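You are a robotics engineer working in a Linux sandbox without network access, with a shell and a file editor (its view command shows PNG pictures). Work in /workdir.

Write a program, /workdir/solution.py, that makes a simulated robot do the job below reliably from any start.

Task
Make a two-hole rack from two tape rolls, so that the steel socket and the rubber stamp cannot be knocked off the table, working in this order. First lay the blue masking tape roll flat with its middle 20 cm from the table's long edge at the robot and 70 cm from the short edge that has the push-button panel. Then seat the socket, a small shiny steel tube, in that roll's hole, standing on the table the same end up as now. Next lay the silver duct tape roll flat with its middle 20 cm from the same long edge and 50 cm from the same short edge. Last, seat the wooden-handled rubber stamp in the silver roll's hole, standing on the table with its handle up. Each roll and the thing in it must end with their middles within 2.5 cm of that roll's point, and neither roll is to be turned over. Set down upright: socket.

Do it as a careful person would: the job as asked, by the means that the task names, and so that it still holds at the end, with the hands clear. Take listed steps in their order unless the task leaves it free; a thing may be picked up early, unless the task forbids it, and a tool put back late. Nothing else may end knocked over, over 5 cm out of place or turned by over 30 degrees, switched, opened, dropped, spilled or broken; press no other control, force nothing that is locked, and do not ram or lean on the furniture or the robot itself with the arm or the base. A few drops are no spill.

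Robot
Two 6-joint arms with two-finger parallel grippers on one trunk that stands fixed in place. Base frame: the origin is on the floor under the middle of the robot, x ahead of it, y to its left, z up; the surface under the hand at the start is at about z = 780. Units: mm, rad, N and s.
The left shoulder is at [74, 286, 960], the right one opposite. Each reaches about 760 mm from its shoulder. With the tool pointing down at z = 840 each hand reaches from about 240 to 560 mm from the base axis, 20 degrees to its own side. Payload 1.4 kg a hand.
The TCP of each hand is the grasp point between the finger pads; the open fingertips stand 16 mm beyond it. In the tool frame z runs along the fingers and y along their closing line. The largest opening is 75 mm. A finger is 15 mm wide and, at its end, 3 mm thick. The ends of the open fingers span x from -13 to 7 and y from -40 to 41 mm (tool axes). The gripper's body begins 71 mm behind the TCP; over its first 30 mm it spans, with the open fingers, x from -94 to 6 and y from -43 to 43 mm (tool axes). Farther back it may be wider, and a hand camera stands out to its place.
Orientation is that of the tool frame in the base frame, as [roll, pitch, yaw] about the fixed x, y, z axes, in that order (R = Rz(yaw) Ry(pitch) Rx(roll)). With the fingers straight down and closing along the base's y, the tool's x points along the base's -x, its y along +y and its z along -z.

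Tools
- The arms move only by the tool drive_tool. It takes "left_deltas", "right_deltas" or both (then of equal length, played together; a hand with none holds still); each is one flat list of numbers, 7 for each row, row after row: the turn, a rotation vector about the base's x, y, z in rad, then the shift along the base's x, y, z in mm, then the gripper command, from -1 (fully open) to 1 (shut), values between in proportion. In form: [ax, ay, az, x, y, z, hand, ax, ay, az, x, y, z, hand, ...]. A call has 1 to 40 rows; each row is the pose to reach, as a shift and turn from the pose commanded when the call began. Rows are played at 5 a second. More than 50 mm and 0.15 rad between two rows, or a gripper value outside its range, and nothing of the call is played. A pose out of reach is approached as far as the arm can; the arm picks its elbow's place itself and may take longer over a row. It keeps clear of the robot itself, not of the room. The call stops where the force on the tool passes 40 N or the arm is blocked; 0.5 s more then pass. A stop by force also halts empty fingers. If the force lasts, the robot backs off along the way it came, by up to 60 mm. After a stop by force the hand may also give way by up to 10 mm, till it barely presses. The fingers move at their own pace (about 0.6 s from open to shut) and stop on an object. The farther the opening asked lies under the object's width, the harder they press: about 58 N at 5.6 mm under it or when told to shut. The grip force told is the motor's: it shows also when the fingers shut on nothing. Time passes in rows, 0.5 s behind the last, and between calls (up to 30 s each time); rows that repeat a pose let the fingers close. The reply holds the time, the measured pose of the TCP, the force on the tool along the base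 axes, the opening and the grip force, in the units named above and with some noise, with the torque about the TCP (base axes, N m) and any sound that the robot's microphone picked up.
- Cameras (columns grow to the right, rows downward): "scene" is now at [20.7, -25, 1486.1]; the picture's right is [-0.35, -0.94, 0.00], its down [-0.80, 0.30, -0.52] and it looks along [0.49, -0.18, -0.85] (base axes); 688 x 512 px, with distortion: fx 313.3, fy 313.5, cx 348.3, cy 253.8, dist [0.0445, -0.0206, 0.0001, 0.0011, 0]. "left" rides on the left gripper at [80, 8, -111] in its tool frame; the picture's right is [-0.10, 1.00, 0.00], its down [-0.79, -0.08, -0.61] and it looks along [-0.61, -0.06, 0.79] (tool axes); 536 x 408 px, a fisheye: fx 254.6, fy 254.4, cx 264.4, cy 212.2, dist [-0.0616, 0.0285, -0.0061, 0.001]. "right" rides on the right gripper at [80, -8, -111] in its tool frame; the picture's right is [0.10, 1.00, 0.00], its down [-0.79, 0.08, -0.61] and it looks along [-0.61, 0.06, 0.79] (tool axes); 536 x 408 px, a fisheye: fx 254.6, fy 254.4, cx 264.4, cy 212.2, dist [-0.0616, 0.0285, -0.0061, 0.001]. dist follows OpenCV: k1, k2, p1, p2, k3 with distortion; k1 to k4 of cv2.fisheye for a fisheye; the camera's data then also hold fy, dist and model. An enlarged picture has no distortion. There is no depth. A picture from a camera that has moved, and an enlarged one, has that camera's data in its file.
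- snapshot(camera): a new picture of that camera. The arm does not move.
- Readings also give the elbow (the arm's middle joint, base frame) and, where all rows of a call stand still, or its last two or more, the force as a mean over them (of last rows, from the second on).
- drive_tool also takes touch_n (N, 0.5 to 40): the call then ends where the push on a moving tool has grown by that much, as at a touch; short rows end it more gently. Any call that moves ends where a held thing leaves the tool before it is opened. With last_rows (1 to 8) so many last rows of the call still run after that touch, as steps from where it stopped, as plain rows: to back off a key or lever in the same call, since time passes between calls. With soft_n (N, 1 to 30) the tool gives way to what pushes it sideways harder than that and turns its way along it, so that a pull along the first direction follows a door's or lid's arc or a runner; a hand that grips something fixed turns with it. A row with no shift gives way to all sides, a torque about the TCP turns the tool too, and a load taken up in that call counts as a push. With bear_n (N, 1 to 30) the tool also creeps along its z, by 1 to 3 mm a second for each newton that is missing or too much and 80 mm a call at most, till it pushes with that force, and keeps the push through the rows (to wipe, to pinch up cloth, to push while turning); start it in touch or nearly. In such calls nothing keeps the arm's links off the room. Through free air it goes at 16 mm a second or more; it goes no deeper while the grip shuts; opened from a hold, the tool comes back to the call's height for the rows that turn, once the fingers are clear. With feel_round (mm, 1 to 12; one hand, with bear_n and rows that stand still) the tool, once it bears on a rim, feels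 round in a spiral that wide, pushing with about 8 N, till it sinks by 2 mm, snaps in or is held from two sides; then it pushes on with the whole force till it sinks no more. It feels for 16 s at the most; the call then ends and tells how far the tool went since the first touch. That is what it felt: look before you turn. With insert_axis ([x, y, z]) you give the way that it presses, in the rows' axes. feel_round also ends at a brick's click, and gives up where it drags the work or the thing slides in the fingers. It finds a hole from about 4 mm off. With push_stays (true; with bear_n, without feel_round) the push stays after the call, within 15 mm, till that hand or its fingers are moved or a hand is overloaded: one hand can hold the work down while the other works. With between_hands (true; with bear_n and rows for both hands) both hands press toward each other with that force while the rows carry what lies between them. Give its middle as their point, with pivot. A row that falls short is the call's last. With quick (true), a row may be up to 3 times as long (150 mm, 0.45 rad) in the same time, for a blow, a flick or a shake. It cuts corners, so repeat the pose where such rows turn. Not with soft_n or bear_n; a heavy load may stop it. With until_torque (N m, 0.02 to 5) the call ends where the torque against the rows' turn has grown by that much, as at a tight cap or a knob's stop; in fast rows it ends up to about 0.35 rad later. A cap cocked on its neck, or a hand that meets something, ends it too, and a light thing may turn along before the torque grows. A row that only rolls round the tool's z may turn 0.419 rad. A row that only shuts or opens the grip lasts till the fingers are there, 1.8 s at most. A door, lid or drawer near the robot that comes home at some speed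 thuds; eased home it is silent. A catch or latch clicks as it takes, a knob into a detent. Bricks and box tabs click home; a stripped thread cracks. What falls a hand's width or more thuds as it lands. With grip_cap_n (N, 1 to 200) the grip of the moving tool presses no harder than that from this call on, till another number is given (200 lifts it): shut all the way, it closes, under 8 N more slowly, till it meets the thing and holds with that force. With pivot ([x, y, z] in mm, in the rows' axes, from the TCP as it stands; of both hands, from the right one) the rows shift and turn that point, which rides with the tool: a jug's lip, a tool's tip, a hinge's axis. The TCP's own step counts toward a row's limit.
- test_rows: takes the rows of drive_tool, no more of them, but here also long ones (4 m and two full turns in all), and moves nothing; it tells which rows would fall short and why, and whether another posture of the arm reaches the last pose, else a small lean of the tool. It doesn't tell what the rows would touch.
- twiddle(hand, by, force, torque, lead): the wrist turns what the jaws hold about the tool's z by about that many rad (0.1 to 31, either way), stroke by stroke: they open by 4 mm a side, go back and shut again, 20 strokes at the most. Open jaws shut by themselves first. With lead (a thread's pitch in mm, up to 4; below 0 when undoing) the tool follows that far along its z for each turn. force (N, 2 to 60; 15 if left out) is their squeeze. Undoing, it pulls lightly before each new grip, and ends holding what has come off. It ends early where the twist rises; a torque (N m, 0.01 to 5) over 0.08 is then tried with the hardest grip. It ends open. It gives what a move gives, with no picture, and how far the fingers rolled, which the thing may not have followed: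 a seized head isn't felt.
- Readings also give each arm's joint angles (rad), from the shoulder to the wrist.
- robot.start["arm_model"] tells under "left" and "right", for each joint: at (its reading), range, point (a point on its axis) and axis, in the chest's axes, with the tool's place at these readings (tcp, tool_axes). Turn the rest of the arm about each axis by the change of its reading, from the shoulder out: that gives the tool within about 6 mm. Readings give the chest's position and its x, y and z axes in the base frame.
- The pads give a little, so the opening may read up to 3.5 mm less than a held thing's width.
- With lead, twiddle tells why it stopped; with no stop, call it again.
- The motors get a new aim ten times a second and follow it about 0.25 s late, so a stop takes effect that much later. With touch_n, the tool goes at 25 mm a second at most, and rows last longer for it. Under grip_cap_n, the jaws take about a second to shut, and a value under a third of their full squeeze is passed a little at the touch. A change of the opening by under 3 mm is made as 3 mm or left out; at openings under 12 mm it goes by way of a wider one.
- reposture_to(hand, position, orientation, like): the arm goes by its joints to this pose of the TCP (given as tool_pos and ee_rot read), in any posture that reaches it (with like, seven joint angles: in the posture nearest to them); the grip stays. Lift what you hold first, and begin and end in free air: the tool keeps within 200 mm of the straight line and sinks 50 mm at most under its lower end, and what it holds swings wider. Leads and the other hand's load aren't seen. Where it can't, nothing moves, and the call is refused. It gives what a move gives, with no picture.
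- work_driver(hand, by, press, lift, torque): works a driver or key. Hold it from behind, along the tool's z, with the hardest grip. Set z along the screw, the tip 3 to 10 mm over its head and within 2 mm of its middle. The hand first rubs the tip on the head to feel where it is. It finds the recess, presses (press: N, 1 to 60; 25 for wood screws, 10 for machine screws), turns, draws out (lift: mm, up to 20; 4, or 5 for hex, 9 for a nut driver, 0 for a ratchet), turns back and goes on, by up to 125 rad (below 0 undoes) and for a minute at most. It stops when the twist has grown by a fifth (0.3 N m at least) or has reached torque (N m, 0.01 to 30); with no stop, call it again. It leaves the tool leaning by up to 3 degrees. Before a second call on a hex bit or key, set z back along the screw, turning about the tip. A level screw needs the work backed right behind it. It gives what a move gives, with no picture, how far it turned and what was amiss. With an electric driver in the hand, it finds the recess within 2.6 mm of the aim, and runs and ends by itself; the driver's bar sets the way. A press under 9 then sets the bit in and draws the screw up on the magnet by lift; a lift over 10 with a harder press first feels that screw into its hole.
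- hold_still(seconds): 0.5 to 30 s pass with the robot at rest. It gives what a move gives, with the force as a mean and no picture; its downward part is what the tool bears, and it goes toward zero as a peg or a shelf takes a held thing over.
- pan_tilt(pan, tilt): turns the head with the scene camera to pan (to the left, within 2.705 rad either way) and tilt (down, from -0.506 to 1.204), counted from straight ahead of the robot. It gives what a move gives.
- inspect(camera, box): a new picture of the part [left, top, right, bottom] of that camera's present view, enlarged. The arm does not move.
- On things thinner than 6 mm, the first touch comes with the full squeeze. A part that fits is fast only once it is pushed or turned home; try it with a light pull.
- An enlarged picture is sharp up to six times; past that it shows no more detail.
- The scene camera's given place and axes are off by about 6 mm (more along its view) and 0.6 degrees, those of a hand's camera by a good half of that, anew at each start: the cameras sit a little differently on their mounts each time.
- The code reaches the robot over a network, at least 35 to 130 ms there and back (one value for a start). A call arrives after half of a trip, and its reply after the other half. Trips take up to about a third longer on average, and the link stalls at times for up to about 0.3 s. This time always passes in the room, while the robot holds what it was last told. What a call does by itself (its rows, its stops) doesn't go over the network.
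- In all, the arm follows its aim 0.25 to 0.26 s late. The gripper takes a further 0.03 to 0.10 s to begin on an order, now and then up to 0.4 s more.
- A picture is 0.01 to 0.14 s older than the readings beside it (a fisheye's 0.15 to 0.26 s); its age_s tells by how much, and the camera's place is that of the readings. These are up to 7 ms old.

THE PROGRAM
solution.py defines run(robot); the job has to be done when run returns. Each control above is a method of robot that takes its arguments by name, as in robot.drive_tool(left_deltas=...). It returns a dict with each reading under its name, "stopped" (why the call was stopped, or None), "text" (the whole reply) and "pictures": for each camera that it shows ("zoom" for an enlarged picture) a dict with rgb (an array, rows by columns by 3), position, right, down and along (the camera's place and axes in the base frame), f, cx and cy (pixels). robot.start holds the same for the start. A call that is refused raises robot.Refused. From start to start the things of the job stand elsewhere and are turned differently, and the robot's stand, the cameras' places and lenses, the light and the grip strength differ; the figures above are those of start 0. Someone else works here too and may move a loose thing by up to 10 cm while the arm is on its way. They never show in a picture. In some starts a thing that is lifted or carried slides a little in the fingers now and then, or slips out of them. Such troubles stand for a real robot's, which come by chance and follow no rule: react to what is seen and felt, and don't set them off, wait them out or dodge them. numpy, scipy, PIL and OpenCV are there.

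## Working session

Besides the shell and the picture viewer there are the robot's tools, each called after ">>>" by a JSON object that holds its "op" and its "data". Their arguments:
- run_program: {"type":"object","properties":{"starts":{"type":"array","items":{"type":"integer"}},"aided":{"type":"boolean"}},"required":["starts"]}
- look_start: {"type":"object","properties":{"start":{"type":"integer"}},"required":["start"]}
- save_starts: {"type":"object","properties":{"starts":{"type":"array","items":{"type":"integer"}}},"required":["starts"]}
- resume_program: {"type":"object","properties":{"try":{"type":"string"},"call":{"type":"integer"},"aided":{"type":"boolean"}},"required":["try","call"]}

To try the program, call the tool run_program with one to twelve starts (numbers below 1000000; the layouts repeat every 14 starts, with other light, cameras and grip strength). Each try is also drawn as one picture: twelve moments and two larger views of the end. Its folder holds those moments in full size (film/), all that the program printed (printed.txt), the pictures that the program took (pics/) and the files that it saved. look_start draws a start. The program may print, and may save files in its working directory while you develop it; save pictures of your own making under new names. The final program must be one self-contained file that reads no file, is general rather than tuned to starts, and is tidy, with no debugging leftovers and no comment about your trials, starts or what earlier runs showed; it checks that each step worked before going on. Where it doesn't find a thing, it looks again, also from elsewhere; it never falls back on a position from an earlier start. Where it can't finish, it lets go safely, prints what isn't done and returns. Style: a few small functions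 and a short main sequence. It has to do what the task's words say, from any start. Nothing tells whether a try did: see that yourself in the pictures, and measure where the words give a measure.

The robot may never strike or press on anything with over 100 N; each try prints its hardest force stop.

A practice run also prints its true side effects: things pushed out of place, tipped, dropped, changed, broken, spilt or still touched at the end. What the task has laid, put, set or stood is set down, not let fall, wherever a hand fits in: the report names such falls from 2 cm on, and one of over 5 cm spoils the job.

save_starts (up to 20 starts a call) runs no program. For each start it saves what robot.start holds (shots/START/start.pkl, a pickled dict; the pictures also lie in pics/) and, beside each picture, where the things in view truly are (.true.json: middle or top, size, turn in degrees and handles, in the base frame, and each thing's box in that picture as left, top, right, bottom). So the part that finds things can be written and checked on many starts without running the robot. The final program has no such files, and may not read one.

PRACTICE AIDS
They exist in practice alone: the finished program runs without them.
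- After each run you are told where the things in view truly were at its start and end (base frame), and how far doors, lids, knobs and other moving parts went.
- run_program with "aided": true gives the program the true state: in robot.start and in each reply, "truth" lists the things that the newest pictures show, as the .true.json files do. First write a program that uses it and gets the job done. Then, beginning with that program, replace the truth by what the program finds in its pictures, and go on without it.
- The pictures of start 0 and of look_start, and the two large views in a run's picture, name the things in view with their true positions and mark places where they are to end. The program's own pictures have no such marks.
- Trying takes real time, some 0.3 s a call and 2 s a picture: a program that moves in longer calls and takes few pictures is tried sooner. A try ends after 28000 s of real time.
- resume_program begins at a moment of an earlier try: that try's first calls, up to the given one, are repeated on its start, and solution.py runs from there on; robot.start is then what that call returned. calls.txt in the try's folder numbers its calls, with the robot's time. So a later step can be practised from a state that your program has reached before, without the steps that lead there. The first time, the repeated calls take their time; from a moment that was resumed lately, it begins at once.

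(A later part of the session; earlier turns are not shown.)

>>> {"op": "run_program", "data": {"starts": [0,1,3,4,6,7,8,9,10,11,12,13], "aided": true}}

```text
start 0: the program ran to its end; ended at 265 s after 164 calls; force stops 0; side effects: none; picture: runs/010_start0/film.png
truly, at the start (base frame, mm): masking tape middle [338.0, -340.0, 792.0], turned -30.0 degrees; white table front strip top [385.0, -350.0, 780.0], turned -90.0 degrees; socket middle [293.0, -210.0, 794.0], turned -99.0 degrees; duct tape middle [346.0, 151.0, 804.0], turned 148.0 degrees; rubber stamp middle [681.0, -128.0, 819.0], turned -90.0 degrees; white box middle [610.0, -369.0, 837.0], turned -86.0 degrees; kitchen scale tare button middle [584.0, 175.0, 799.0], slid to -0.0 (shut 0.0, open 2.0)
truly, at the end (base frame, mm): masking tape middle [463.0, -179.0, 792.0], turned -2.0 degrees; white table front strip top [385.0, -350.0, 780.0], turned -90.0 degrees; socket middle [468.0, -180.0, 794.0], turned -101.0 degrees; duct tape middle [461.0, 21.0, 804.0], turned 142.0 degrees; rubber stamp middle [464.0, 23.0, 819.0], turned -80.0 degrees
truly, parts that move: kitchen scale tare button slides from 0 (shut) to 2 (open) mm: -0 at the start, -0 to -0 on the way, -0 at the end; belt start button slides from 0 (shut) to 4 (open) mm: -0 at the start, -0 to -0 on the way, -0 at the end; belt stop button slides from 0 (shut) to 4 (open) mm: -0 at the start, -0 to -0 on the way, -0 at the end
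done

start 1: the program ran to its end; ended at 301 s after 187 calls; force stops 0; side effects: none; picture: runs/010_start1/film.png
truly, at the start (base frame, mm): masking tape middle [459.0, -308.0, 792.0], turned 114.0 degrees; white table front strip top [435.0, -300.0, 780.0], turned -90.0 degrees; socket middle [365.0, -52.0, 794.0], turned 9.0 degrees; duct tape middle [535.0, 117.0, 804.0], turned -92.0 degrees; rubber stamp middle [679.0, -192.0, 819.0], turned -90.0 degrees
truly, at the end (base frame, mm): masking tape middle [511.0, -131.0, 792.0], turned 136.0 degrees; white table front strip top [435.0, -300.0, 780.0], turned -90.0 degrees; socket middle [514.0, -130.0, 794.0], turned -10.0 degrees; duct tape middle [507.0, 69.0, 804.0], turned -95.0 degrees; rubber stamp middle [513.0, 70.0, 819.0], turned -61.0 degrees
truly, parts that move: kitchen scale tare button slides from 0 (shut) to 2 (open) mm: -0 at the start, -0 to -0 on the way, -0 at the end; belt start button slides from 0 (shut) to 4 (open) mm: -0 at the start, -0 to -0 on the way, -0 at the end
done

start 3: the program ran to its end; ended at 340 s after 206 calls; force stops 0; side effects: none; picture: runs/010_start3/film.png
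truly, at the start (base frame, mm): masking tape middle [435.0, -252.0, 792.0], turned 76.0 degrees; white table front strip top [435.0, -300.0, 780.0], turned -90.0 degrees; socket middle [415.0, 59.0, 794.0], turned 28.0 degrees; duct tape middle [435.0, 231.0, 804.0], turned -73.0 degrees; rubber stamp middle [701.0, -88.0, 819.0], turned -90.0 degrees; white box middle [680.0, -450.0, 837.0], turned -97.0 degrees
truly, at the end (base frame, mm): masking tape middle [510.0, -132.0, 792.0], turned 89.0 degrees; white table front strip top [435.0, -300.0, 780.0], turned -90.0 degrees; socket middle [515.0, -132.0, 794.0], turned 5.0 degrees; duct tape middle [508.0, 68.0, 804.0], turned -100.0 degrees; rubber stamp middle [512.0, 68.0, 819.0], turned -56.0 degrees
truly, parts that move: kitchen scale tare button slides from 0 (shut) to 2 (open) mm: -0 at the start, -0 to -0 on the way, -0 at the end; belt start button slides from 0 (shut) to 4 (open) mm: -0 at the start, -0 to -0 on the way, -0 at the end
done

start 4: the program ran to its end; ended at 287 s after 176 calls; force stops 0; side effects: none; picture: runs/010_start4/film.png
truly, at the start (base frame, mm): masking tape middle [458.0, -267.0, 792.0], turned 114.0 degrees; white table front strip top [485.0, -300.0, 780.0], turned -90.0 degrees; socket middle [515.0, 144.0, 794.0], turned -14.0 degrees; duct tape middle [482.0, 289.0, 804.0], turned 112.0 degrees; rubber stamp middle [681.0, 82.0, 819.0], turned -90.0 degrees; kitchen scale tare button middle [684.0, 225.0, 799.0], slid to -0.0 (shut 0.0, open 2.0)
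truly, at the end (base frame, mm): masking tape middle [559.0, -136.0, 792.0], turned 132.0 degrees; white table front strip top [485.0, -300.0, 780.0], turned -90.0 degrees; socket middle [563.0, -135.0, 794.0], turned -40.0 degrees; duct tape middle [555.0, 71.0, 804.0], turned 98.0 degrees; rubber stamp middle [559.0, 71.0, 819.0], turned -66.0 degrees
truly, parts that move: kitchen scale tare button slides from 0 (shut) to 2 (open) mm: -0 at the start, -0 to -0 on the way, -0 at the end; belt start button slides from 0 (shut) to 4 (open) mm: -0 at the start, -0 to -0 on the way, -0 at the end; belt stop button slides from 0 (shut) to 4 (open) mm: -0 at the start, -0 to -0 on the way, -0 at the end; belt reset button slides from 0 (shut) to 4 (open) mm: -0 at the start, -0 to -0 on the way, -0 at the end
done

start 6: the program ran to its end; ended at 303 s after 202 calls; force stops 0; side effects: stamp tipped; stamp was dropped, not set down; rubber stamp was let fall 8 cm into its place; picture: runs/010_start6/film.png
truly, at the start (base frame, mm): masking tape middle [417.0, 0.0, 792.0], turned -79.0 degrees; white table front strip top [485.0, -250.0, 780.0], turned -90.0 degrees; socket middle [560.0, 140.0, 794.0], turned -127.0 degrees; duct tape middle [469.0, 311.0, 804.0], turned 65.0 degrees; rubber stamp middle [628.0, 243.0, 819.0], turned -90.0 degrees
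truly, at the end (base frame, mm): masking tape middle [562.0, -81.0, 792.0], turned -96.0 degrees; white table front strip top [485.0, -250.0, 780.0], turned -90.0 degrees; socket middle [563.0, -84.0, 794.0], turned -160.0 degrees; duct tape middle [523.0, 41.0, 804.0], turned 55.0 degrees; rubber stamp middle [660.0, 176.0, 796.0], turned 53.0 degrees
truly, parts that move: kitchen scale tare button slides from 0 (shut) to 2 (open) mm: -0 at the start, -0 to -0 on the way, -0 at the end; belt start button slides from 0 (shut) to 4 (open) mm: -0 at the start, -0 to -0 on the way, -0 at the end; belt stop button slides from 0 (shut) to 4 (open) mm: -0 at the start, -0 to -0 on the way, -0 at the end; belt reset button slides from 0 (shut) to 4 (open) mm: -0 at the start, -0 to -0 on the way, -0 at the end; belt direction switch turns from 0 (shut) to 90 (open) degrees: 0 at the start, 0 to 0 on the way, 0 at the end
the rubber stamp does not come down on the table
not found: ['rubber stamp']

start 7: the program ran to its end; ended at 333 s after 202 calls; force stops 0; side effects: none; picture: runs/010_start7/film.png
truly, at the start (base frame, mm): masking tape middle [493.0, -279.0, 792.0], turned 30.0 degrees; white table front strip top [435.0, -300.0, 780.0], turned -90.0 degrees; socket middle [430.0, 163.0, 794.0], turned 116.0 degrees; duct tape middle [491.0, 264.0, 804.0], turned 163.0 degrees; rubber stamp middle [686.0, 69.0, 819.0], turned -90.0 degrees; white box middle [680.0, -380.0, 837.0], turned -97.0 degrees
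truly, at the end (base frame, mm): masking tape middle [508.0, -132.0, 792.0], turned 51.0 degrees; white table front strip top [435.0, -300.0, 780.0], turned -90.0 degrees; socket middle [515.0, -129.0, 794.0], turned 79.0 degrees; duct tape middle [507.0, 66.0, 804.0], turned 131.0 degrees; rubber stamp middle [511.0, 64.0, 819.0], turned -96.0 degrees
truly, parts that move: kitchen scale tare button slides from 0 (shut) to 2 (open) mm: -0 at the start, -0 to -0 on the way, -0 at the end; belt start button slides from 0 (shut) to 4 (open) mm: -0 at the start, -0 to -0 on the way, -0 at the end; belt stop button slides from 0 (shut) to 4 (open) mm: -0 at the start, -0 to -0 on the way, -0 at the end
done

start 8: the program ran to its end; ended at 263 s after 165 calls; force stops 0; side effects: none; picture: runs/010_start8/film.png
truly, at the start (base frame, mm): masking tape middle [482.0, -258.0, 792.0], turned 112.0 degrees; white table front strip top [435.0, -350.0, 780.0], turned -90.0 degrees; socket middle [333.0, -87.0, 794.0], turned 131.0 degrees; duct tape middle [419.0, 164.0, 804.0], turned -179.0 degrees; rubber stamp middle [672.0, -120.0, 819.0], turned -90.0 degrees
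truly, at the end (base frame, mm): masking tape middle [511.0, -183.0, 792.0], turned 122.0 degrees; white table front strip top [435.0, -350.0, 780.0], turned -90.0 degrees; socket middle [516.0, -183.0, 794.0], turned 108.0 degrees; duct tape middle [510.0, 17.0, 804.0], turned 172.0 degrees; rubber stamp middle [515.0, 22.0, 819.0], turned -43.0 degrees
truly, parts that move: belt start button slides from 0 (shut) to 4 (open) mm: -0 at the start, -0 to -0 on the way, -0 at the end; kitchen scale tare button slides from 0 (shut) to 2 (open) mm: -0 at the start, -0 to -0 on the way, -0 at the end; belt stop button slides from 0 (shut) to 4 (open) mm: -0 at the start, -0 to -0 on the way, -0 at the end
done

start 9: the program ran to its end; ended at 316 s after 190 calls; force stops 0; side effects: none; picture: runs/010_start9/film.png
truly, at the start (base frame, mm): masking tape middle [350.0, -243.0, 792.0], turned 114.0 degrees; white table front strip top [385.0, -250.0, 780.0], turned -90.0 degrees; socket middle [388.0, 97.0, 794.0], turned 157.0 degrees; duct tape middle [420.0, 294.0, 804.0], turned -144.0 degrees; rubber stamp middle [669.0, 48.0, 819.0], turned -90.0 degrees; white box middle [610.0, -168.0, 837.0], turned -86.0 degrees
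truly, at the end (base frame, mm): masking tape middle [458.0, -83.0, 792.0], turned 134.0 degrees; white table front strip top [385.0, -250.0, 780.0], turned -90.0 degrees; socket middle [458.0, -86.0, 794.0], turned 142.0 degrees; duct tape middle [461.0, 112.0, 804.0], turned -163.0 degrees; rubber stamp middle [465.0, 110.0, 819.0], turned -79.0 degrees
truly, parts that move: kitchen scale tare button slides from 0 (shut) to 2 (open) mm: -0 at the start, -0 to -0 on the way, -0 at the end; belt start button slides from 0 (shut) to 4 (open) mm: -0 at the start, -0 to -0 on the way, -0 at the end; belt stop button slides from 0 (shut) to 4 (open) mm: -0 at the start, -0 to -0 on the way, -0 at the end
the left arm was stopped: stopped in row 5 (left hand): the held thing left the tool; the commanded pose is now the measured one
done

start 10: the program ran to its end; ended at 310 s after 199 calls; force stops 0; side effects: stamp tipped; duct tape doesn't lie flat; picture: runs/010_start10/film.png
truly, at the start (base frame, mm): masking tape middle [514.0, -192.0, 792.0], turned 128.0 degrees; white table front strip top [435.0, -250.0, 780.0], turned -90.0 degrees; socket middle [366.0, 82.0, 794.0], turned -76.0 degrees; duct tape middle [435.0, 291.0, 804.0], turned 90.0 degrees; rubber stamp middle [658.0, 127.0, 819.0], turned -90.0 degrees; kitchen scale tare button middle [634.0, 275.0, 799.0], slid to -0.0 (shut 0.0, open 2.0); white box middle [680.0, -308.0, 837.0], turned -97.0 degrees; kitchen scale middle [720.0, 330.0, 789.0], turned -90.0 degrees
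truly, at the end (base frame, mm): masking tape middle [511.0, -79.0, 792.0], turned 144.0 degrees; white table front strip top [435.0, -250.0, 780.0], turned -90.0 degrees; socket middle [514.0, -77.0, 794.0], turned -92.0 degrees; duct tape middle [503.0, 118.0, 822.0], turned 57.0 degrees; rubber stamp middle [575.0, 115.0, 796.0], turned -95.0 degrees
truly, parts that move: kitchen scale tare button slides from 0 (shut) to 2 (open) mm: -0 at the start, -0 to -0 on the way, -0 at the end; belt start button slides from 0 (shut) to 4 (open) mm: -0 at the start, -0 to -0 on the way, -0 at the end; belt stop button slides from 0 (shut) to 4 (open) mm: -0 at the start, -0 to -0 on the way, -0 at the end
the right hand does not get to its place
not found: ['rubber stamp']

start 11: the program ran to its end; ended at 471 s after 277 calls; force stops 0; side effects: stamp tipped; duct tape doesn't lie flat; picture: runs/010_start11/film.png
truly, at the start (base frame, mm): masking tape middle [403.0, -297.0, 792.0], turned 63.0 degrees; white table front strip top [435.0, -300.0, 780.0], turned -90.0 degrees; socket middle [399.0, 15.0, 794.0], turned -57.0 degrees; duct tape middle [359.0, 268.0, 804.0], turned -168.0 degrees; rubber stamp middle [748.0, 114.0, 819.0], turned -90.0 degrees; white box middle [660.0, -230.0, 837.0], turned -86.0 degrees
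truly, at the end (base frame, mm): masking tape middle [515.0, -132.0, 792.0], turned 101.0 degrees; white table front strip top [435.0, -300.0, 780.0], turned -90.0 degrees; socket middle [512.0, -133.0, 794.0], turned -99.0 degrees; duct tape middle [502.0, 70.0, 820.0], turned 165.0 degrees; rubber stamp middle [595.0, 51.0, 796.0], turned -66.0 degrees
truly, parts that move: kitchen scale tare button slides from 0 (shut) to 2 (open) mm: -0 at the start, -0 to -0 on the way, -0 at the end; belt start button slides from 0 (shut) to 4 (open) mm: -0 at the start, -0 to -0 on the way, -0 at the end; belt stop button slides from 0 (shut) to 4 (open) mm: -0 at the start, -0 to -0 on the way, -0 at the end; belt reset button slides from 0 (shut) to 4 (open) mm: -0 at the start, -0 to -0 on the way, -0 at the end; belt direction switch turns from 0 (shut) to 90 (open) degrees: 0 at the start, 0 to 0 on the way, 0 at the end
the blue masking tape roll is no longer where it was
the left hand camera does not recognise the table
the left hand does not get to its place
the silver duct tape roll is no longer where it was

start 12: the program ran to its end; ended at 260 s after 168 calls; force stops 0; side effects: none; picture: runs/010_start12/film.png
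truly, at the start (base frame, mm): masking tape middle [417.0, -316.0, 792.0], turned 18.0 degrees; white table front strip top [435.0, -300.0, 780.0], turned -90.0 degrees; socket middle [467.0, 6.0, 794.0], turned 120.0 degrees; duct tape middle [383.0, 237.0, 804.0], turned -111.0 degrees; rubber stamp middle [649.0, 131.0, 819.0], turned -90.0 degrees; kitchen scale tare button middle [634.0, 225.0, 799.0], slid to -0.0 (shut 0.0, open 2.0); white box middle [660.0, -188.0, 837.0], turned -86.0 degrees
truly, at the end (base frame, mm): masking tape middle [509.0, -131.0, 792.0], turned 41.0 degrees; white table front strip top [435.0, -300.0, 780.0], turned -90.0 degrees; socket middle [512.0, -130.0, 794.0], turned 104.0 degrees; duct tape middle [508.0, 63.0, 804.0], turned -124.0 degrees; rubber stamp middle [511.0, 60.0, 819.0], turned -102.0 degrees
truly, parts that move: kitchen scale tare button slides from 0 (shut) to 2 (open) mm: -0 at the start, -0 to -0 on the way, -0 at the end; belt start button slides from 0 (shut) to 4 (open) mm: -0 at the start, -0 to -0 on the way, -0 at the end; belt stop button slides from 0 (shut) to 4 (open) mm: -0 at the start, -0 to -0 on the way, -0 at the end; belt reset button slides from 0 (shut) to 4 (open) mm: -0 at the start, -0 to -0 on the way, -0 at the end
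done

start 13: the program ran to its end; ended at 368 s after 225 calls; force stops 0; side effects: none; picture: runs/010_start13/film.png
truly, at the start (base frame, mm): masking tape middle [439.0, -138.0, 792.0], turned -160.0 degrees; white table front strip top [435.0, -350.0, 780.0], turned -90.0 degrees; socket middle [413.0, 63.0, 794.0], turned -43.0 degrees; duct tape middle [531.0, 236.0, 804.0], turned 6.0 degrees; rubber stamp middle [660.0, 8.0, 819.0], turned -90.0 degrees; kitchen scale tare button middle [634.0, 175.0, 799.0], slid to -0.0 (shut 0.0, open 2.0); white box middle [660.0, -216.0, 837.0], turned -86.0 degrees
truly, at the end (base frame, mm): masking tape middle [510.0, -182.0, 792.0], turned -166.0 degrees; white table front strip top [435.0, -350.0, 780.0], turned -90.0 degrees; socket middle [515.0, -180.0, 794.0], turned -73.0 degrees; duct tape middle [504.0, 15.0, 804.0], turned -14.0 degrees; rubber stamp middle [511.0, 16.0, 819.0], turned -81.0 degrees
truly, parts that move: kitchen scale tare button slides from 0 (shut) to 2 (open) mm: -0 at the start, -0 to -0 on the way, -0 at the end; belt start button slides from 0 (shut) to 4 (open) mm: -0 at the start, -0 to -0 on the way, -0 at the end; belt stop button slides from 0 (shut) to 4 (open) mm: -0 at the start, -0 to -0 on the way, -0 at the end; belt reset button slides from 0 (shut) to 4 (open) mm: -0 at the start, -0 to -0 on the way, -0 at the end
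the right arm was stopped: stopped in row 5 (right hand): the held thing left the tool; the commanded pose is now the measured one
done
```

```bash
cd /workdir; for s in 6 10; do echo == $s; awk '/PLAN rubber/{p=1} p' runs/010_start$s/notes.txt | cut -c1-250 | head -60; done
```

```text
== 6
[121 t=192] PLAN rubber stamp left [620.3 244.6 841. ] tilt 35.0 head -6 -> [551.  119.4 841. ] tilt 35.0 head -20 3.4s
[122 t=203]   grip 61 61.0 0.0 [ 148.   593.5 1023.6] tilt 11.5 head 73
[123 t=211]   follow left 2 [590.7 247.3 923.7] tilt 35.1 head -6 off [ 1.2 -0.4  0.1] [-0.1 -0.1 -0. ] F [-1.8, -0.6, 1.1] w 61.0 
[124 t=211] look k14 left [579.4 248.  921.1] tilt 33.0 head -4 error [-11.3   0.7  -2.6] [1.5 2.1 1.3] w 61.0 2.2s
[124 t=211]   find rubber stamp [618.4 244.1 780. ] tilt 0.0 head 91 near [620.3 244.6 780. ] true [628.0, 243.0, 819.0] tilt 0 yaw -90.0 z [780.0, 858.0] 0.3s
[125 t=215]   follow left 1 [604.5 245.7 871.7] tilt 34.4 head -6 off [-1.1  0.4 -3.7] [-0.2  0.6  0.1] F [-2.9, -0.2, 0.7] w 61.0 
[126 t=216]   follow left 1 [605.4 243.6 873.7] tilt 34.8 head -6 off [-0.2 -1.7 -1.7] [-0.   0.2 -0.3] F [1.1, 0.0, -2.2] w 61.0 
[127 t=217]   follow left 1 [606.9 246.5 875.1] tilt 35.2 head -5 off [ 1.3  1.2 -0.3] [-0.  -0.2  0.7] F [-0.3, -0.9, -1.5] w 61.0 
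[128 t=217] look k15 left [606.5 244.6 873.2] tilt 35.1 head -5 error [-11.7  -1.2  -4.5] [1.4 2.2 1.2] w 61.0 2.0s
[128 t=217]   find rubber stamp [617.5 243.9 780. ] tilt 0.0 head 91 near [620.3 244.6 780. ] true [628.0, 243.0, 819.0] tilt 0 yaw -90.0 z [780.0, 858.0] 0.2s
[129 t=220]   follow left 1 [617.6 243.2 845.5] tilt 35.4 head -6 off [ 0.1 -0.7  4.5] [-0.1 -0.4 -0.2] F [-4.0, -0.4, 0.3] w 61.0 
[130 t=221]   follow left 1 [617.3 243.4 839.1] tilt 34.8 head -6 off [-0.2 -0.5 -1.9] [-0.1  0.2 -0. ] F [-3.7, -0.2, 0.8] w 61.0 
[131 t=223]   grip 0 29.7 52.5 [617.3 243.3 839.1] tilt 34.8 head -5
[131 t=223] TAKEN rubber stamp [33.6  0.8 48.6] [-57.1  -0.2 -82.1]
[132 t=224]   follow left 1 [614.8 244.2 861. ] tilt 33.7 head -6 off [-2.5  0.9 -8.1] [ 0.1  1.1 -0.1] F [0.1, 0.1, -2.7] w 29.7 true [625.0, 243.0, 840.0] tilt 1 yaw -90.0 z [800.0, 879.0]
[133 t=225]   follow left 1 [619.2 243.8 873.6] tilt 35.5 head -5 off [1.9 0.5 4.5] [-0.  -0.6  0. ] F [2.9, -0.9, -2.0] w 29.7 true [630.0, 242.0, 852.0] tilt 1 yaw -90.0 z [813.0, 891.0]
[134 t=226]   follow left 1 [617.1 243.5 870.6] tilt 34.8 head -5 off [-0.2  0.2  1.5] [ 0.  -0.   0.3] F [-0.5, 0.2, 1.2] w 29.7 true [628.0, 242.0, 850.0] tilt 0 yaw -90.0 z [811.0, 890.0]
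[135 t=228]   follow left 6 [554.1 124.9 866.7] tilt 34.6 head -20 off [ 3.5  6.  -2.4] [ 1.6 -0.3  0.2] F [5.9, -0.3, -0.8] w 29.7 true [566.0, 131.0, 846.0] tilt 3 yaw -104.0 z [805.0, 887.0]
[136 t=228] look k16 left [555.  131.2 866.4] tilt 35.0 head -19 error [-10.8   5.1  -4.8] [2.3 1.5 1.7] w 29.7 2.4s
[136 t=228]   fit 1.00 [555.8 133.5 807.7] tilt 1.6 head 75 guess [556.4 134.4 807.4] tilt 2.8 head 77 true [566.0, 131.0, 846.0] tilt 3 yaw -104.0 z [805.0, 887.0]
[137 t=232]   follow left 1 [547.5 112.3 900.2] tilt 35.4 head -21 off [-3.  -6.5  1.4] [-1.5  0.3 -1. ] F [-0.6, 0.9, -3.1] w 29.7 true [559.0, 110.0, 879.0] tilt 0 yaw -106.0 z [840.0, 918.0]
[138 t=232]   follow left 1 [550.6 119.1 900.6] tilt 35.3 head -20 off [0.1 0.3 1.8] [ 0.1 -0.1  0. ] F [-4.6, 1.6, -0.9] w 29.7 true [561.0, 115.0, 881.0] tilt 1 yaw -105.0 z [841.0, 920.0]
[139 t=232] look k17 left [550.2 115.6 901.3] tilt 35.3 head -20 error [-11.2   1.6  -4.1] [2.2 1.4 1.5] w 29.7 1.7s
[139 t=232]   fit 0.99 [550.2 116.3 842.9] tilt 0.4 head 74 guess [550.8 116.2 842.5] tilt 0.2 head 74 true [561.0, 115.0, 881.0] tilt 1 yaw -105.0 z [841.0, 920.0]
[140 t=235]   follow left 1 [549.8 117.7 898. ] tilt 35.4 head -20 off [-0.8 -1.2 -0.4] [-0.1  0.4 -0.1] F [4.7, -1.9, -1.6] w 29.7 true [560.0, 116.0, 876.0] tilt 1 yaw -105.0 z [837.0, 916.0]
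[141 t=236]   follow left 1 [551.1 119.8 893.6] tilt 36.0 head -20 off [0.5 0.9 0.6] [ 0.  -0.2  0.2] F [3.6, -2.3, -0.9] w 29.7 true [562.0, 118.0, 872.0] tilt 2 yaw -105.0 z [832.0, 912.0]
[142 t=237]   follow left 1 [551.9 118.5 889. ] tilt 36.2 head -20 off [ 1.3 -0.4  0.4] [-0.2 -0.4  0.1] F [0.5, 0.0, 1.2] w 29.7 true [563.0, 118.0, 868.0] tilt 2 yaw -105.0 z [828.0, 908.0]
[143 t=238]   follow left 1 [550.3 117.7 885.4] tilt 36.0 head -20 off [-0.3 -1.2  1.4] [-0.1 -0.2  0. ] F [-0.1, 0.7, 2.0] w 29.7 true [562.0, 118.0, 865.0] tilt 2 yaw -105.0 z [825.0, 905.0]
[144 t=239]   follow left 1 [552.7 118.3 885.1] tilt 36.6 head -20 off [ 2.1 -0.6  4.7] [-0.3 -0.8  0.1] F [-1.4, 0.3, 2.3] w 29.7 true [564.0, 117.0, 865.0] tilt 2 yaw -105.0 z [825.0, 905.0]
[145 t=240]   follow left 1 [552.9 118.2 884.9] tilt 36.4 head -20 off [ 2.3 -0.7  4.8] [-0.2 -0.6 -0.2] F [0.0, 0.1, 3.2] w 29.7 true [564.0, 117.0, 865.0] tilt 2 yaw -105.0 z [825.0, 905.0]
[146 t=241] LOWERED 46.51408767827945
[147 t=242]   follow left 1 [545.  119.2 892.9] tilt 33.7 head -20 off [-5.6  0.3 -7. ] [0.6 1.9 0.2] F [-4.9, 3.1, -3.1] w 29.7 true [556.0, 121.0, 871.0] tilt 2 yaw -105.0 z [831.0, 911.0]
[148 t=243]   follow left 1 [550.6 120.5 900.6] tilt 35.6 head -20 off [-0.   1.6  0.7] [ 0.2  0.1 -0.1] F [9.5, -3.5, -0.4] w 29.7 true [561.0, 119.0, 879.0] tilt 1 yaw -105.0 z [839.0, 919.0]
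[149 t=243] look k18 left [549.9 120.6 898.1] tilt 35.1 head -20 error [-11.9   1.7  -6.6] [2.4 1.9 1.5] w 29.7 1.6s
[149 t=243]   fit 0.99 [549.8 121.4 839.7] tilt 0.7 head 74 guess [549.7 121.5 839.8] tilt 0.7 head 74 true [562.0, 119.0, 880.0] tilt 2 yaw -105.0 z [840.0, 920.0]
[150 t=246]   follow left 1 [550.5 117.1 899.5] tilt 35.9 head -20 off [-0.1 -1.9  1.1] [-0.1 -0.1 -0.1] F [5.1, -1.7, -0.7] w 29.7 true [563.0, 118.0, 881.0] tilt 2 yaw -105.0 z [841.0, 920.0]
[151 t=246] look k19 left [551.6 119.  901.1] tilt 36.3 head -20 error [-10.8   3.6  -5. ] [2.2 1.5 1.6] w 29.7 1.7s
[151 t=246]   fit 0.99 [552.4 119.1 842.7] tilt 0.6 head 75 guess [552.4 119.1 842.7] tilt 0.6 head 74 true [563.0, 118.0, 881.0] tilt 2 yaw -105.0 z [841.0, 920.0]
[152 t=248]   follow left 1 [551.4 118.3 900.6] tilt 36.3 head -20 off [ 0.7 -0.8  2.2] [-0.1 -0.6 -0. ] F [-3.0, 1.6, 0.2] w 29.7 true [563.0, 117.0, 881.0] tilt 2 yaw -105.0 z [841.0, 921.0]
[153 t=249]   follow left 1 [550.7 118.7 898.2] tilt 35.9 head -20 off [-0.  -0.4 -0.2] [-0.1 -0.2  0. ] F [-4.3, 2.0, -0.9] w 29.7 true [562.0, 118.0, 878.0] tilt 1 yaw -105.0 z [839.0, 918.0]
[154 t=250]   follow left 1 [550.5 119.3 893.2] tilt 35.5 head -20 off [-0.2  0.2  0. ] [0.1 0.2 0. ] F [-0.3, 0.6, 0.2] w 29.7 true [562.0, 118.0, 873.0] tilt 1 yaw -105.0 z [834.0, 913.0]
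[155 t=251]   follow left 1 [550.6 119.1 888.6] tilt 35.2 head -20 off [-0.1 -0.   0.4] [0.1 0.5 0. ] F [0.1, -0.1, 1.2] w 29.7 true [561.0, 118.0, 869.0] tilt 1 yaw -105.0 z [829.0, 909.0]
[156 t=252]   follow left 1 [552.9 117.9 884.5] tilt 36.2 head -20 off [ 2.2 -1.2  0.9] [-0.2 -0.4  0. ] F [0.2, 0.3, 1.4] w 29.7 true [564.0, 117.0, 865.0] tilt 2 yaw -105.0 z [825.0, 905.0]
[157 t=253]   follow left 1 [553.4 117.7 884.3] tilt 36.8 head -20 off [ 2.7 -1.4  4.8] [-0.4 -1.  -0.1] F [1.5, 0.0, 3.1] w 29.7 true [565.0, 116.0, 865.0] tilt 2 yaw -105.0 z [825.0, 905.0]
[158 t=254]   follow left 1 [553.6 118.4 884.1] tilt 36.8 head -20 off [ 2.9 -0.7  4.8] [-0.4 -1.   0.1] F [2.0, -0.8, 3.6] w 29.7 true [565.0, 116.0, 865.0] tilt 2 yaw -105.0 z [825.0, 905.0]
[159 t=255] LOWERED 45.693950431596704
[160 t=256]   follow left 1 [542.2 122.6 891.3] tilt 33.0 head -20 off [-8.5  3.5 -7.8] [0.9 2.5 0.2] F [-0.5, 0.4, -3.7] w 29.7 true [552.0, 121.0, 871.0] tilt 3 yaw -105.0 z [831.0, 911.0]
[161 t=257]   follow left 1 [551.7 120.2 902.4] tilt 35.8 head -20 off [1.  1.1 3.3] [-0.  -0.1  0.1] F [2.0, -0.9, -1.6] w 29.7 true [562.0, 118.0, 882.0] tilt 1 yaw -105.0 z [842.0, 921.0]
[162 t=258]   follow left 1 [551.4 118.6 900.2] tilt 36.2 head -20 off [ 0.7 -0.5  1.1] [-0.1 -0.5 -0.1] F [7.1, -1.9, 0.3] w 29.7 true [562.0, 117.0, 879.0] tilt 1 yaw -105.0 z [840.0, 919.0]
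[163 t=258] look k20 left [551.4 118.6 900. ] tilt 36.1 head -20 error [-10.8   3.6  -5.2] [2.2 1.6 1.6] w 29.7 1.6s
[163 t=258]   fit 0.99 [551.6 118.8 841.8] tilt 0.1 head 74 guess [552.1 118.7 841.6] tilt 0.4 head 75 true [562.0, 117.0, 879.0] tilt 1 yaw -105.0 z [840.0, 919.0]
[164 t=261]   follow left 1 [550.  120.  897.3] tilt 35.9 head -20 off [-0.7  0.9 -0.9] [0.4 0.3 0.2] F [5.4, -2.0, 0.1] w 29.7 true [561.0, 119.0, 877.0] tilt 1 yaw -105.0 z [837.0, 916.0]
[165 t=261] look k21 left [550.1 119.9 897. ] tilt 35.9 head -20 error [-10.7   3.5  -5.5] [2.2 1.6 1.6] w 29.7 1.8s
[165 t=261]   fit 0.99 [550.3 120.5 838.8] tilt 0.3 head 75 guess [550.1 120.6 838.9] tilt 0.4 head 75 true [561.0, 119.0, 877.0] tilt 1 yaw -105.0 z [837.0, 916.0]
[166 t=264]   follow left 1 [551.6 117.4 899.7] tilt 36.3 head -21 off [ 0.9 -1.7  1.5] [-0.5 -0.2 -0.4] F [3.6, -0.6, -1.7] w 29.7 true [562.0, 116.0, 879.0] tilt 1 yaw -105.0 z [840.0, 919.0]
[167 t=264]   follow left 1 [550.9 120.6 898.1] tilt 36.1 head -20 off [ 0.2  1.5 -0.1] [ 0.3 -0.2  0.3] F [4.3, -0.7, 0.2] w 29.7 true [562.0, 119.0, 878.0] tilt 2 yaw -104.0 z [838.0, 918.0]
[168 t=266]   follow left 1 [550.2 118.8 894.6] tilt 36.1 head -20 off [-0.5 -0.3  1.5] [-0.2 -0.   0. ] F [0.4, -1.0, 1.1] w 29.7 true [561.0, 117.0, 876.0] tilt 1 yaw -105.0 z [836.0, 915.0]
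[169 t=266]   follow left 1 [550.6 120.1 887.8] tilt 35.8 head -20 off [-0.1  1.  -1.8] [ 0.4  0.1 -0.3] F [-0.4, 0.3, 1.7] w 29.7 true [562.0, 118.0, 869.0] tilt 2 yaw -105.0 z [829.0, 908.0]
[170 t=267]   follow left 1 [551.  119.7 884.2] tilt 36.1 head -20 off [0.3 0.6 1.4] [ 0.1 -0.1  0.1] F [0.4, 0.5, 1.9] w 29.7 true [562.0, 118.0, 865.0] tilt 2 yaw -105.0 z [825.0, 905.0]
[171 t=268]   follow left 1 [552.3 117.9 883.9] tilt 36.5 head -20 off [ 1.6 -1.2  4.7] [-0.3 -0.4  0. ] F [0.4, -0.1, 3.5] w 29.7 true [564.0, 117.0, 865.0] tilt 2 yaw -105.0 z [825.0, 905.0]
== 10
[121 t=189] PLAN rubber stamp left [657.4 131.6 841. ] tilt 45.0 head -16 -> [514.6 124.2 841. ] tilt 45.0 head -21 1.9s
[122 t=197]   grip 61 61.0 0.1 [ 150.   592.9 1022.3] tilt 11.9 head 72
[123 t=205]   follow left 2 [618.5 139.  915.6] tilt 44.6 head -16 off [-2.2 -3.  -2. ] [-0.   0.4 -0. ] F [-7.6, 2.3, -0.7] w 61.0 
[124 t=205] look k14 left [610.8 148.  910.5] tilt 41.0 head -15 error [-7.7  9.  -5.1] [1.6 3.2 0.5] w 61.0 1.7s
[124 t=205]   find rubber stamp [656.9 131.4 780. ] tilt 0.0 head 93 near [657.4 131.6 780. ] true [658.0, 127.0, 819.0] tilt 0 yaw -90.0 z [780.0, 858.0] 0.1s
[125 t=208]   follow left 1 [641.5 137.1 872.6] tilt 44.8 head -16 off [-0.   1.3 -0.3] [0.4 0.1 0.1] F [-6.0, 1.3, 0.1] w 61.0 
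[126 t=208] look k15 left [641.6 137.4 871.1] tilt 44.7 head -15 error [-7.6  9.3 -6.6] [1.7 3.3 0.6] w 61.0 1.8s
[126 t=208]   find rubber stamp [656.7 131.4 780. ] tilt 0.0 head 92 near [657.4 131.6 780. ] true [658.0, 127.0, 819.0] tilt 0 yaw -90.0 z [780.0, 858.0] 0.1s
[127 t=211]   follow left 1 [656.2 132.1 838.2] tilt 44.6 head -16 off [-0.5  0.7 -2.8] [0.3 0.3 0.1] F [-6.8, 2.5, 0.5] w 61.0 
[128 t=212]   follow left 1 [658.7 129.3 841.8] tilt 45.4 head -16 off [ 2.  -2.1  0.8] [-0.7 -0.2  0.1] F [7.3, -2.0, -1.7] w 61.0 
[129 t=213]   follow left 1 [656.9 131.1 841.5] tilt 45.0 head -16 off [ 0.2 -0.3  0.5] [ 0.2 -0.1 -0.2] F [12.7, -3.2, -1.4] w 61.0 
[130 t=215]   grip 0 28.6 54.2 [656.  131.8 840.9] tilt 45.0 head -16
[130 t=215] TAKEN rubber stamp [42.5 -0.5 43.6] [-70.7   0.5 -70.7]
[131 t=216]   follow left 1 [653.4 133.1 865.8] tilt 44.7 head -16 off [-2.6  1.3 -5.1] [ 0.   0.4 -0.1] F [0.5, -0.2, -2.9] w 28.6 true [656.0, 130.0, 843.0] tilt 0 yaw -90.0 z [804.0, 883.0]
[132 t=217]   follow left 1 [656.4 132.3 873.1] tilt 45.0 head -16 off [0.4 0.5 2.2] [0. 0. 0.] F [-7.6, 3.3, -1.5] w 28.6 true [659.0, 129.0, 852.0] tilt 0 yaw -90.0 z [813.0, 891.0]
[133 t=219]   follow left 6 [521.8 124.3 880.2] tilt 46.4 head -20 off [ 7.8 -0.3  9.3] [-0.2 -1.5  0.9] F [7.7, -3.5, -1.2] w 28.6 true [527.0, 123.0, 859.0] tilt 2 yaw -94.0 z [819.0, 899.0]
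[134 t=219] look k16 left [523.8 125.5 879.3] tilt 46.6 head -20 error [-5.6 10.5 -7.5] [2.1 2.9 0.5] w 28.6 1.2s
[134 t=219]   fit 0.85 [527.1 127.  821.8] tilt 2.5 head 92 guess [526.4 125.3 818.4] tilt 1.8 head 87 true [527.0, 123.0, 859.0] tilt 2 yaw -94.0 z [819.0, 898.0]
[135 t=221]   follow left 1 [507.9 123.  890.5] tilt 43.3 head -22 off [-5.8 -0.  -7.1] [ 0.3  1.1 -0.5] F [1.2, 0.4, -2.3] w 28.6 true [510.0, 122.0, 871.0] tilt 2 yaw -95.0 z [832.0, 911.0]
[136 t=222]   follow left 1 [513.8 123.6 898.5] tilt 44.3 head -21 off [0.1 0.6 0.9] [-0.2  0.2  0.1] F [-1.9, 0.8, -3.4] w 28.6 true [515.0, 119.0, 879.0] tilt 1 yaw -95.0 z [840.0, 918.0]
[137 t=222] look k17 left [512.8 121.8 899.6] tilt 44.1 head -21 error [-6.6  8.7 -6.4] [2.1 3.1 0.4] w 28.6 1.5s
[137 t=222]   fit 0.99 [512.8 123.3 841. ] tilt 0.9 head 86 guess [513.3 122.8 842. ] tilt 0.4 head 91 true [515.0, 119.0, 879.0] tilt 1 yaw -95.0 z [840.0, 918.0]
[138 t=225]   follow left 1 [513.2 120.5 899.4] tilt 44.7 head -22 off [-0.5 -2.   0.8] [ 0.1  0.1 -0.6] F [5.5, -2.9, -0.5] w 28.6 true [517.0, 120.0, 879.0] tilt 0 yaw -96.0 z [839.0, 918.0]
[139 t=226]   follow left 1 [512.7 123.2 894.4] tilt 44.8 head -21 off [-1.   0.7  0. ] [-0.3  0.1  0.1] F [-1.4, 0.1, 1.1] w 28.6 true [515.0, 120.0, 874.0] tilt 0 yaw -95.0 z [835.0, 914.0]
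[140 t=226]   follow left 1 [513.7 121.9 888.5] tilt 44.8 head -21 off [-0.  -0.6 -0.9] [ 0.3 -0.1  0. ] F [-1.6, 0.9, -0.4] w 28.6 true [517.0, 121.0, 868.0] tilt 0 yaw -95.0 z [829.0, 908.0]
[141 t=227]   follow left 1 [514.7 123.9 884.9] tilt 44.8 head -21 off [1.  1.4 1.4] [ 0.2 -0.1  0.2] F [0.8, 0.0, 2.4] w 28.6 true [518.0, 121.0, 865.0] tilt 0 yaw -95.0 z [826.0, 904.0]
[142 t=228]   follow left 1 [514.6 120.3 880.6] tilt 45.2 head -21 off [ 0.9 -2.2  0.7] [-0.4 -0.2 -0.2] F [0.2, 0.3, 2.0] w 28.6 true [518.0, 119.0, 861.0] tilt 1 yaw -95.0 z [821.0, 900.0]
[143 t=229]   follow left 1 [515.3 123.3 877. ] tilt 45.1 head -21 off [1.6 0.8 1.4] [-0.  -0.2  0.4] F [1.6, 0.3, 2.4] w 28.6 true [518.0, 121.0, 857.0] tilt 0 yaw -95.0 z [818.0, 896.0]
[144 t=230]   follow left 1 [514.6 122.6 873. ] tilt 45.3 head -21 off [0.9 0.1 1. ] [ 0.1 -0.5 -0.1] F [3.4, -1.7, 1.1] w 28.6 true [518.0, 121.0, 853.0] tilt 1 yaw -95.0 z [813.0, 892.0]
[145 t=231]   follow left 1 [513.2 121.2 867.9] tilt 44.8 head -21 off [-0.5 -1.3 -0.1] [-0.1  0.  -0.1] F [0.0, 0.1, 1.7] w 28.6 true [517.0, 121.0, 848.0] tilt 0 yaw -95.0 z [809.0, 887.0]
[146 t=232]   follow left 1 [513.8 123.2 862.2] tilt 44.8 head -21 off [ 0.1  0.7 -0.7] [-0.   0.1  0.1] F [0.6, -0.4, 1.7] w 28.6 true [517.0, 121.0, 842.0] tilt 0 yaw -95.0 z [803.0, 882.0]
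[147 t=233]   follow left 1 [513.1 121.3 857.3] tilt 44.8 head -21 off [-0.6 -1.2  0.1] [-0.1  0.1 -0.1] F [-1.1, 0.6, 1.2] w 28.6 true [517.0, 120.0, 838.0] tilt 0 yaw -95.0 z [798.0, 877.0]
[148 t=234]   follow left 1 [513.8 123.9 852.1] tilt 44.7 head -21 off [ 0.1  1.4 -0.2] [0.1 0.1 0.2] F [1.1, -0.9, 1.6] w 28.6 true [517.0, 121.0, 832.0] tilt 0 yaw -95.0 z [793.0, 871.0]
[149 t=235]   follow left 1 [512.8 121.4 846.3] tilt 45.0 head -21 off [-0.9 -1.1 -0.8] [-0.  -0.1 -0.3] F [0.5, -0.3, 1.8] w 28.6 true [517.0, 121.0, 826.0] tilt 0 yaw -95.0 z [787.0, 865.0]
[150 t=236]   follow left 1 [513.3 123.8 840.7] tilt 44.6 head -21 off [-0.4  1.3 -0.6] [0.  0.3 0. ] F [-0.2, -0.3, 1.8] w 28.6 true [517.0, 122.0, 821.0] tilt 0 yaw -95.0 z [782.0, 860.0]
[151 t=237]   follow left 1 [514.  122.  838.7] tilt 44.8 head -21 off [ 0.3 -0.5  3. ] [-0.1  0.1  0.1] F [-1.7, 1.4, 3.0] w 28.6 true [518.0, 121.0, 819.0] tilt 0 yaw -95.0 z [780.0, 858.0]
[152 t=238]   follow left 1 [517.6 120.3 839.2] tilt 46.1 head -21 off [ 3.9 -2.2  5.5] [-0.4 -1.2 -0.1] F [0.2, 0.3, 5.1] w 28.6 true [522.0, 120.0, 819.0] tilt 1 yaw -95.0 z [780.0, 859.0]
[153 t=239]   follow left 1 [517.9 122.1 838.8] tilt 46.0 head -21 off [ 4.2 -0.4  4.6] [-0.3 -1.1 -0.1] F [-0.4, -0.2, 4.8] w 28.6 true [522.0, 120.0, 819.0] tilt 1 yaw -95.0 z [780.0, 859.0]
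[154 t=239] LOWERED 0.22465296880284313
[155 t=241]   grip 44.6 44.5 0.2 [511.4 124.7 834.4] tilt 43.9 head -21
[156 t=242]   follow left 1 [508.9 126.2 848.9] tilt 43.6 head -21 off [-2.5  1.5 -0.5] [ 0.1  0.3 -0.1] F [-0.7, -0.6, -3.0] w 44.5 
[157 t=243]   follow left 1 [485.8 134.8 918.4] tilt 44.6 head -21 off [ 3.5 -1.1  4.6] [-0.2 -0.6 -0.1] F [3.9, -1.3, 0.0] w 44.5 
[158 t=245]   follow left 1 [433.9 154.5 998.7] tilt 43.5 head -21 off [-1.8  0.8 -3.3] [-0.   0.4  0. ] F [-0.1, 1.3, -3.0] w 44.5 
[159 t=250]   follow left 2 [ 150.   590.1 1022.2] tilt 11.4 head 72 off [0.  0.1 2.2] [-0.1 -0.1 -0.2] F [2.1, 3.3, 2.8] w 44.5 
[167 t=251] SURVEY k18 4.9s points [array([510.8, -76.9]), array([509.3, 123.1])] eye [  31.5    7.9 1506.4]
[167 t=251]     blue masking tape roll [511.2 -76.5 780. ] tilt 0.0 head -0 true [511.0, -79.0, 792.0] tilt 0 yaw 144.0 z [780.0, 805.0]
[167 t=251]     silver duct tape roll [445.6 126.8 780. ] tilt 0.0 head -0 true [446.0, 123.0, 804.0] tilt 0 yaw 70.0 z [780.0, 828.0]
[167 t=251]     socket [514.6 -74.4 780. ] tilt 0.0 head -0 true [514.0, -77.0, 794.0] tilt 0 yaw -92.0 z [780.0, 808.0]
[167 t=251]     rubber stamp [522.8 123.6 780. ] tilt 0.0 head 54 true [522.0, 120.0, 819.0] tilt 0 yaw -95.0 z [780.0, 858.0]
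[167 t=251] PLAN silver duct tape roll right [402.2 149.9 814. ] tilt 45.0 head 48 -> [467.8 149.6 814. ] tilt 45.0 head 43 2.3s
[168 t=260]   grip 49.5 50.0 0.0 [ 147.6 -589.6 1023.2] tilt 11.6 head -73
[170 t=272]   follow right 2 [377.5 122.2 888.7] tilt 44.7 head 49 off [ 0.9  0.6 -1.9] [-0.3  0.2  0.7] F [-1.3, -1.8, 1.1] w 50.0 
[171 t=272] look k19 right [371.8 125.7 889.8] tilt 45.2 head 47 error [-5.7  3.5  1.1] [ 0.3 -0.5 -1.6] w 50.0 1.5s
[171 t=272]   find silver duct tape roll [445.8 126.6 780. ] tilt 0.0 head -0 near [445.6 126.8 780. ] true [446.0, 123.0, 804.0] tilt 0 yaw 70.0 z [780.0, 828.0] 0.0s
[172 t=275]   follow right 1 [390.6 136.3 844.3] tilt 44.7 head 48 off [-1.1 -1.7 -1.6] [-0.2  0.2 -0.3] F [-4.7, -3.7, 1.0] w 50.0 
[173 t=276]   follow right 1 [392.6 138.4 846.2] tilt 45.3 head 48 off [0.9 0.4 0.3] [ 0.2 -0.2 -0. ] F [-3.9, -3.2, 0.6] w 50.0 
[174 t=276] look k20 right [392.7 138.3 845.6] tilt 45.2 head 48 error [-5.6  3.4  0.5] [ 0.1 -0.5 -1.6] w 50.0 1.6s
[174 t=276]   find silver duct tape roll [446.1 126.7 780. ] tilt 0.0 head -0 near [445.6 126.8 780. ] true [446.0, 123.0, 804.0] tilt 0 yaw 70.0 z [780.0, 828.0] 0.0s
[175 t=279]   follow right 1 [403.8 151.8 818.1] tilt 45.3 head 48 off [1.2 2.  4.1] [ 0.2 -0.3  0.2] F [-4.1, -3.8, 0.7] w 50.0 
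[176 t=280]   follow right 1 [403.  150.8 814.5] tilt 45.2 head 48 off [0.4 1.  0.5] [0.3 0.  0. ] F [-0.4, 0.1, 1.4] w 49.9 
```

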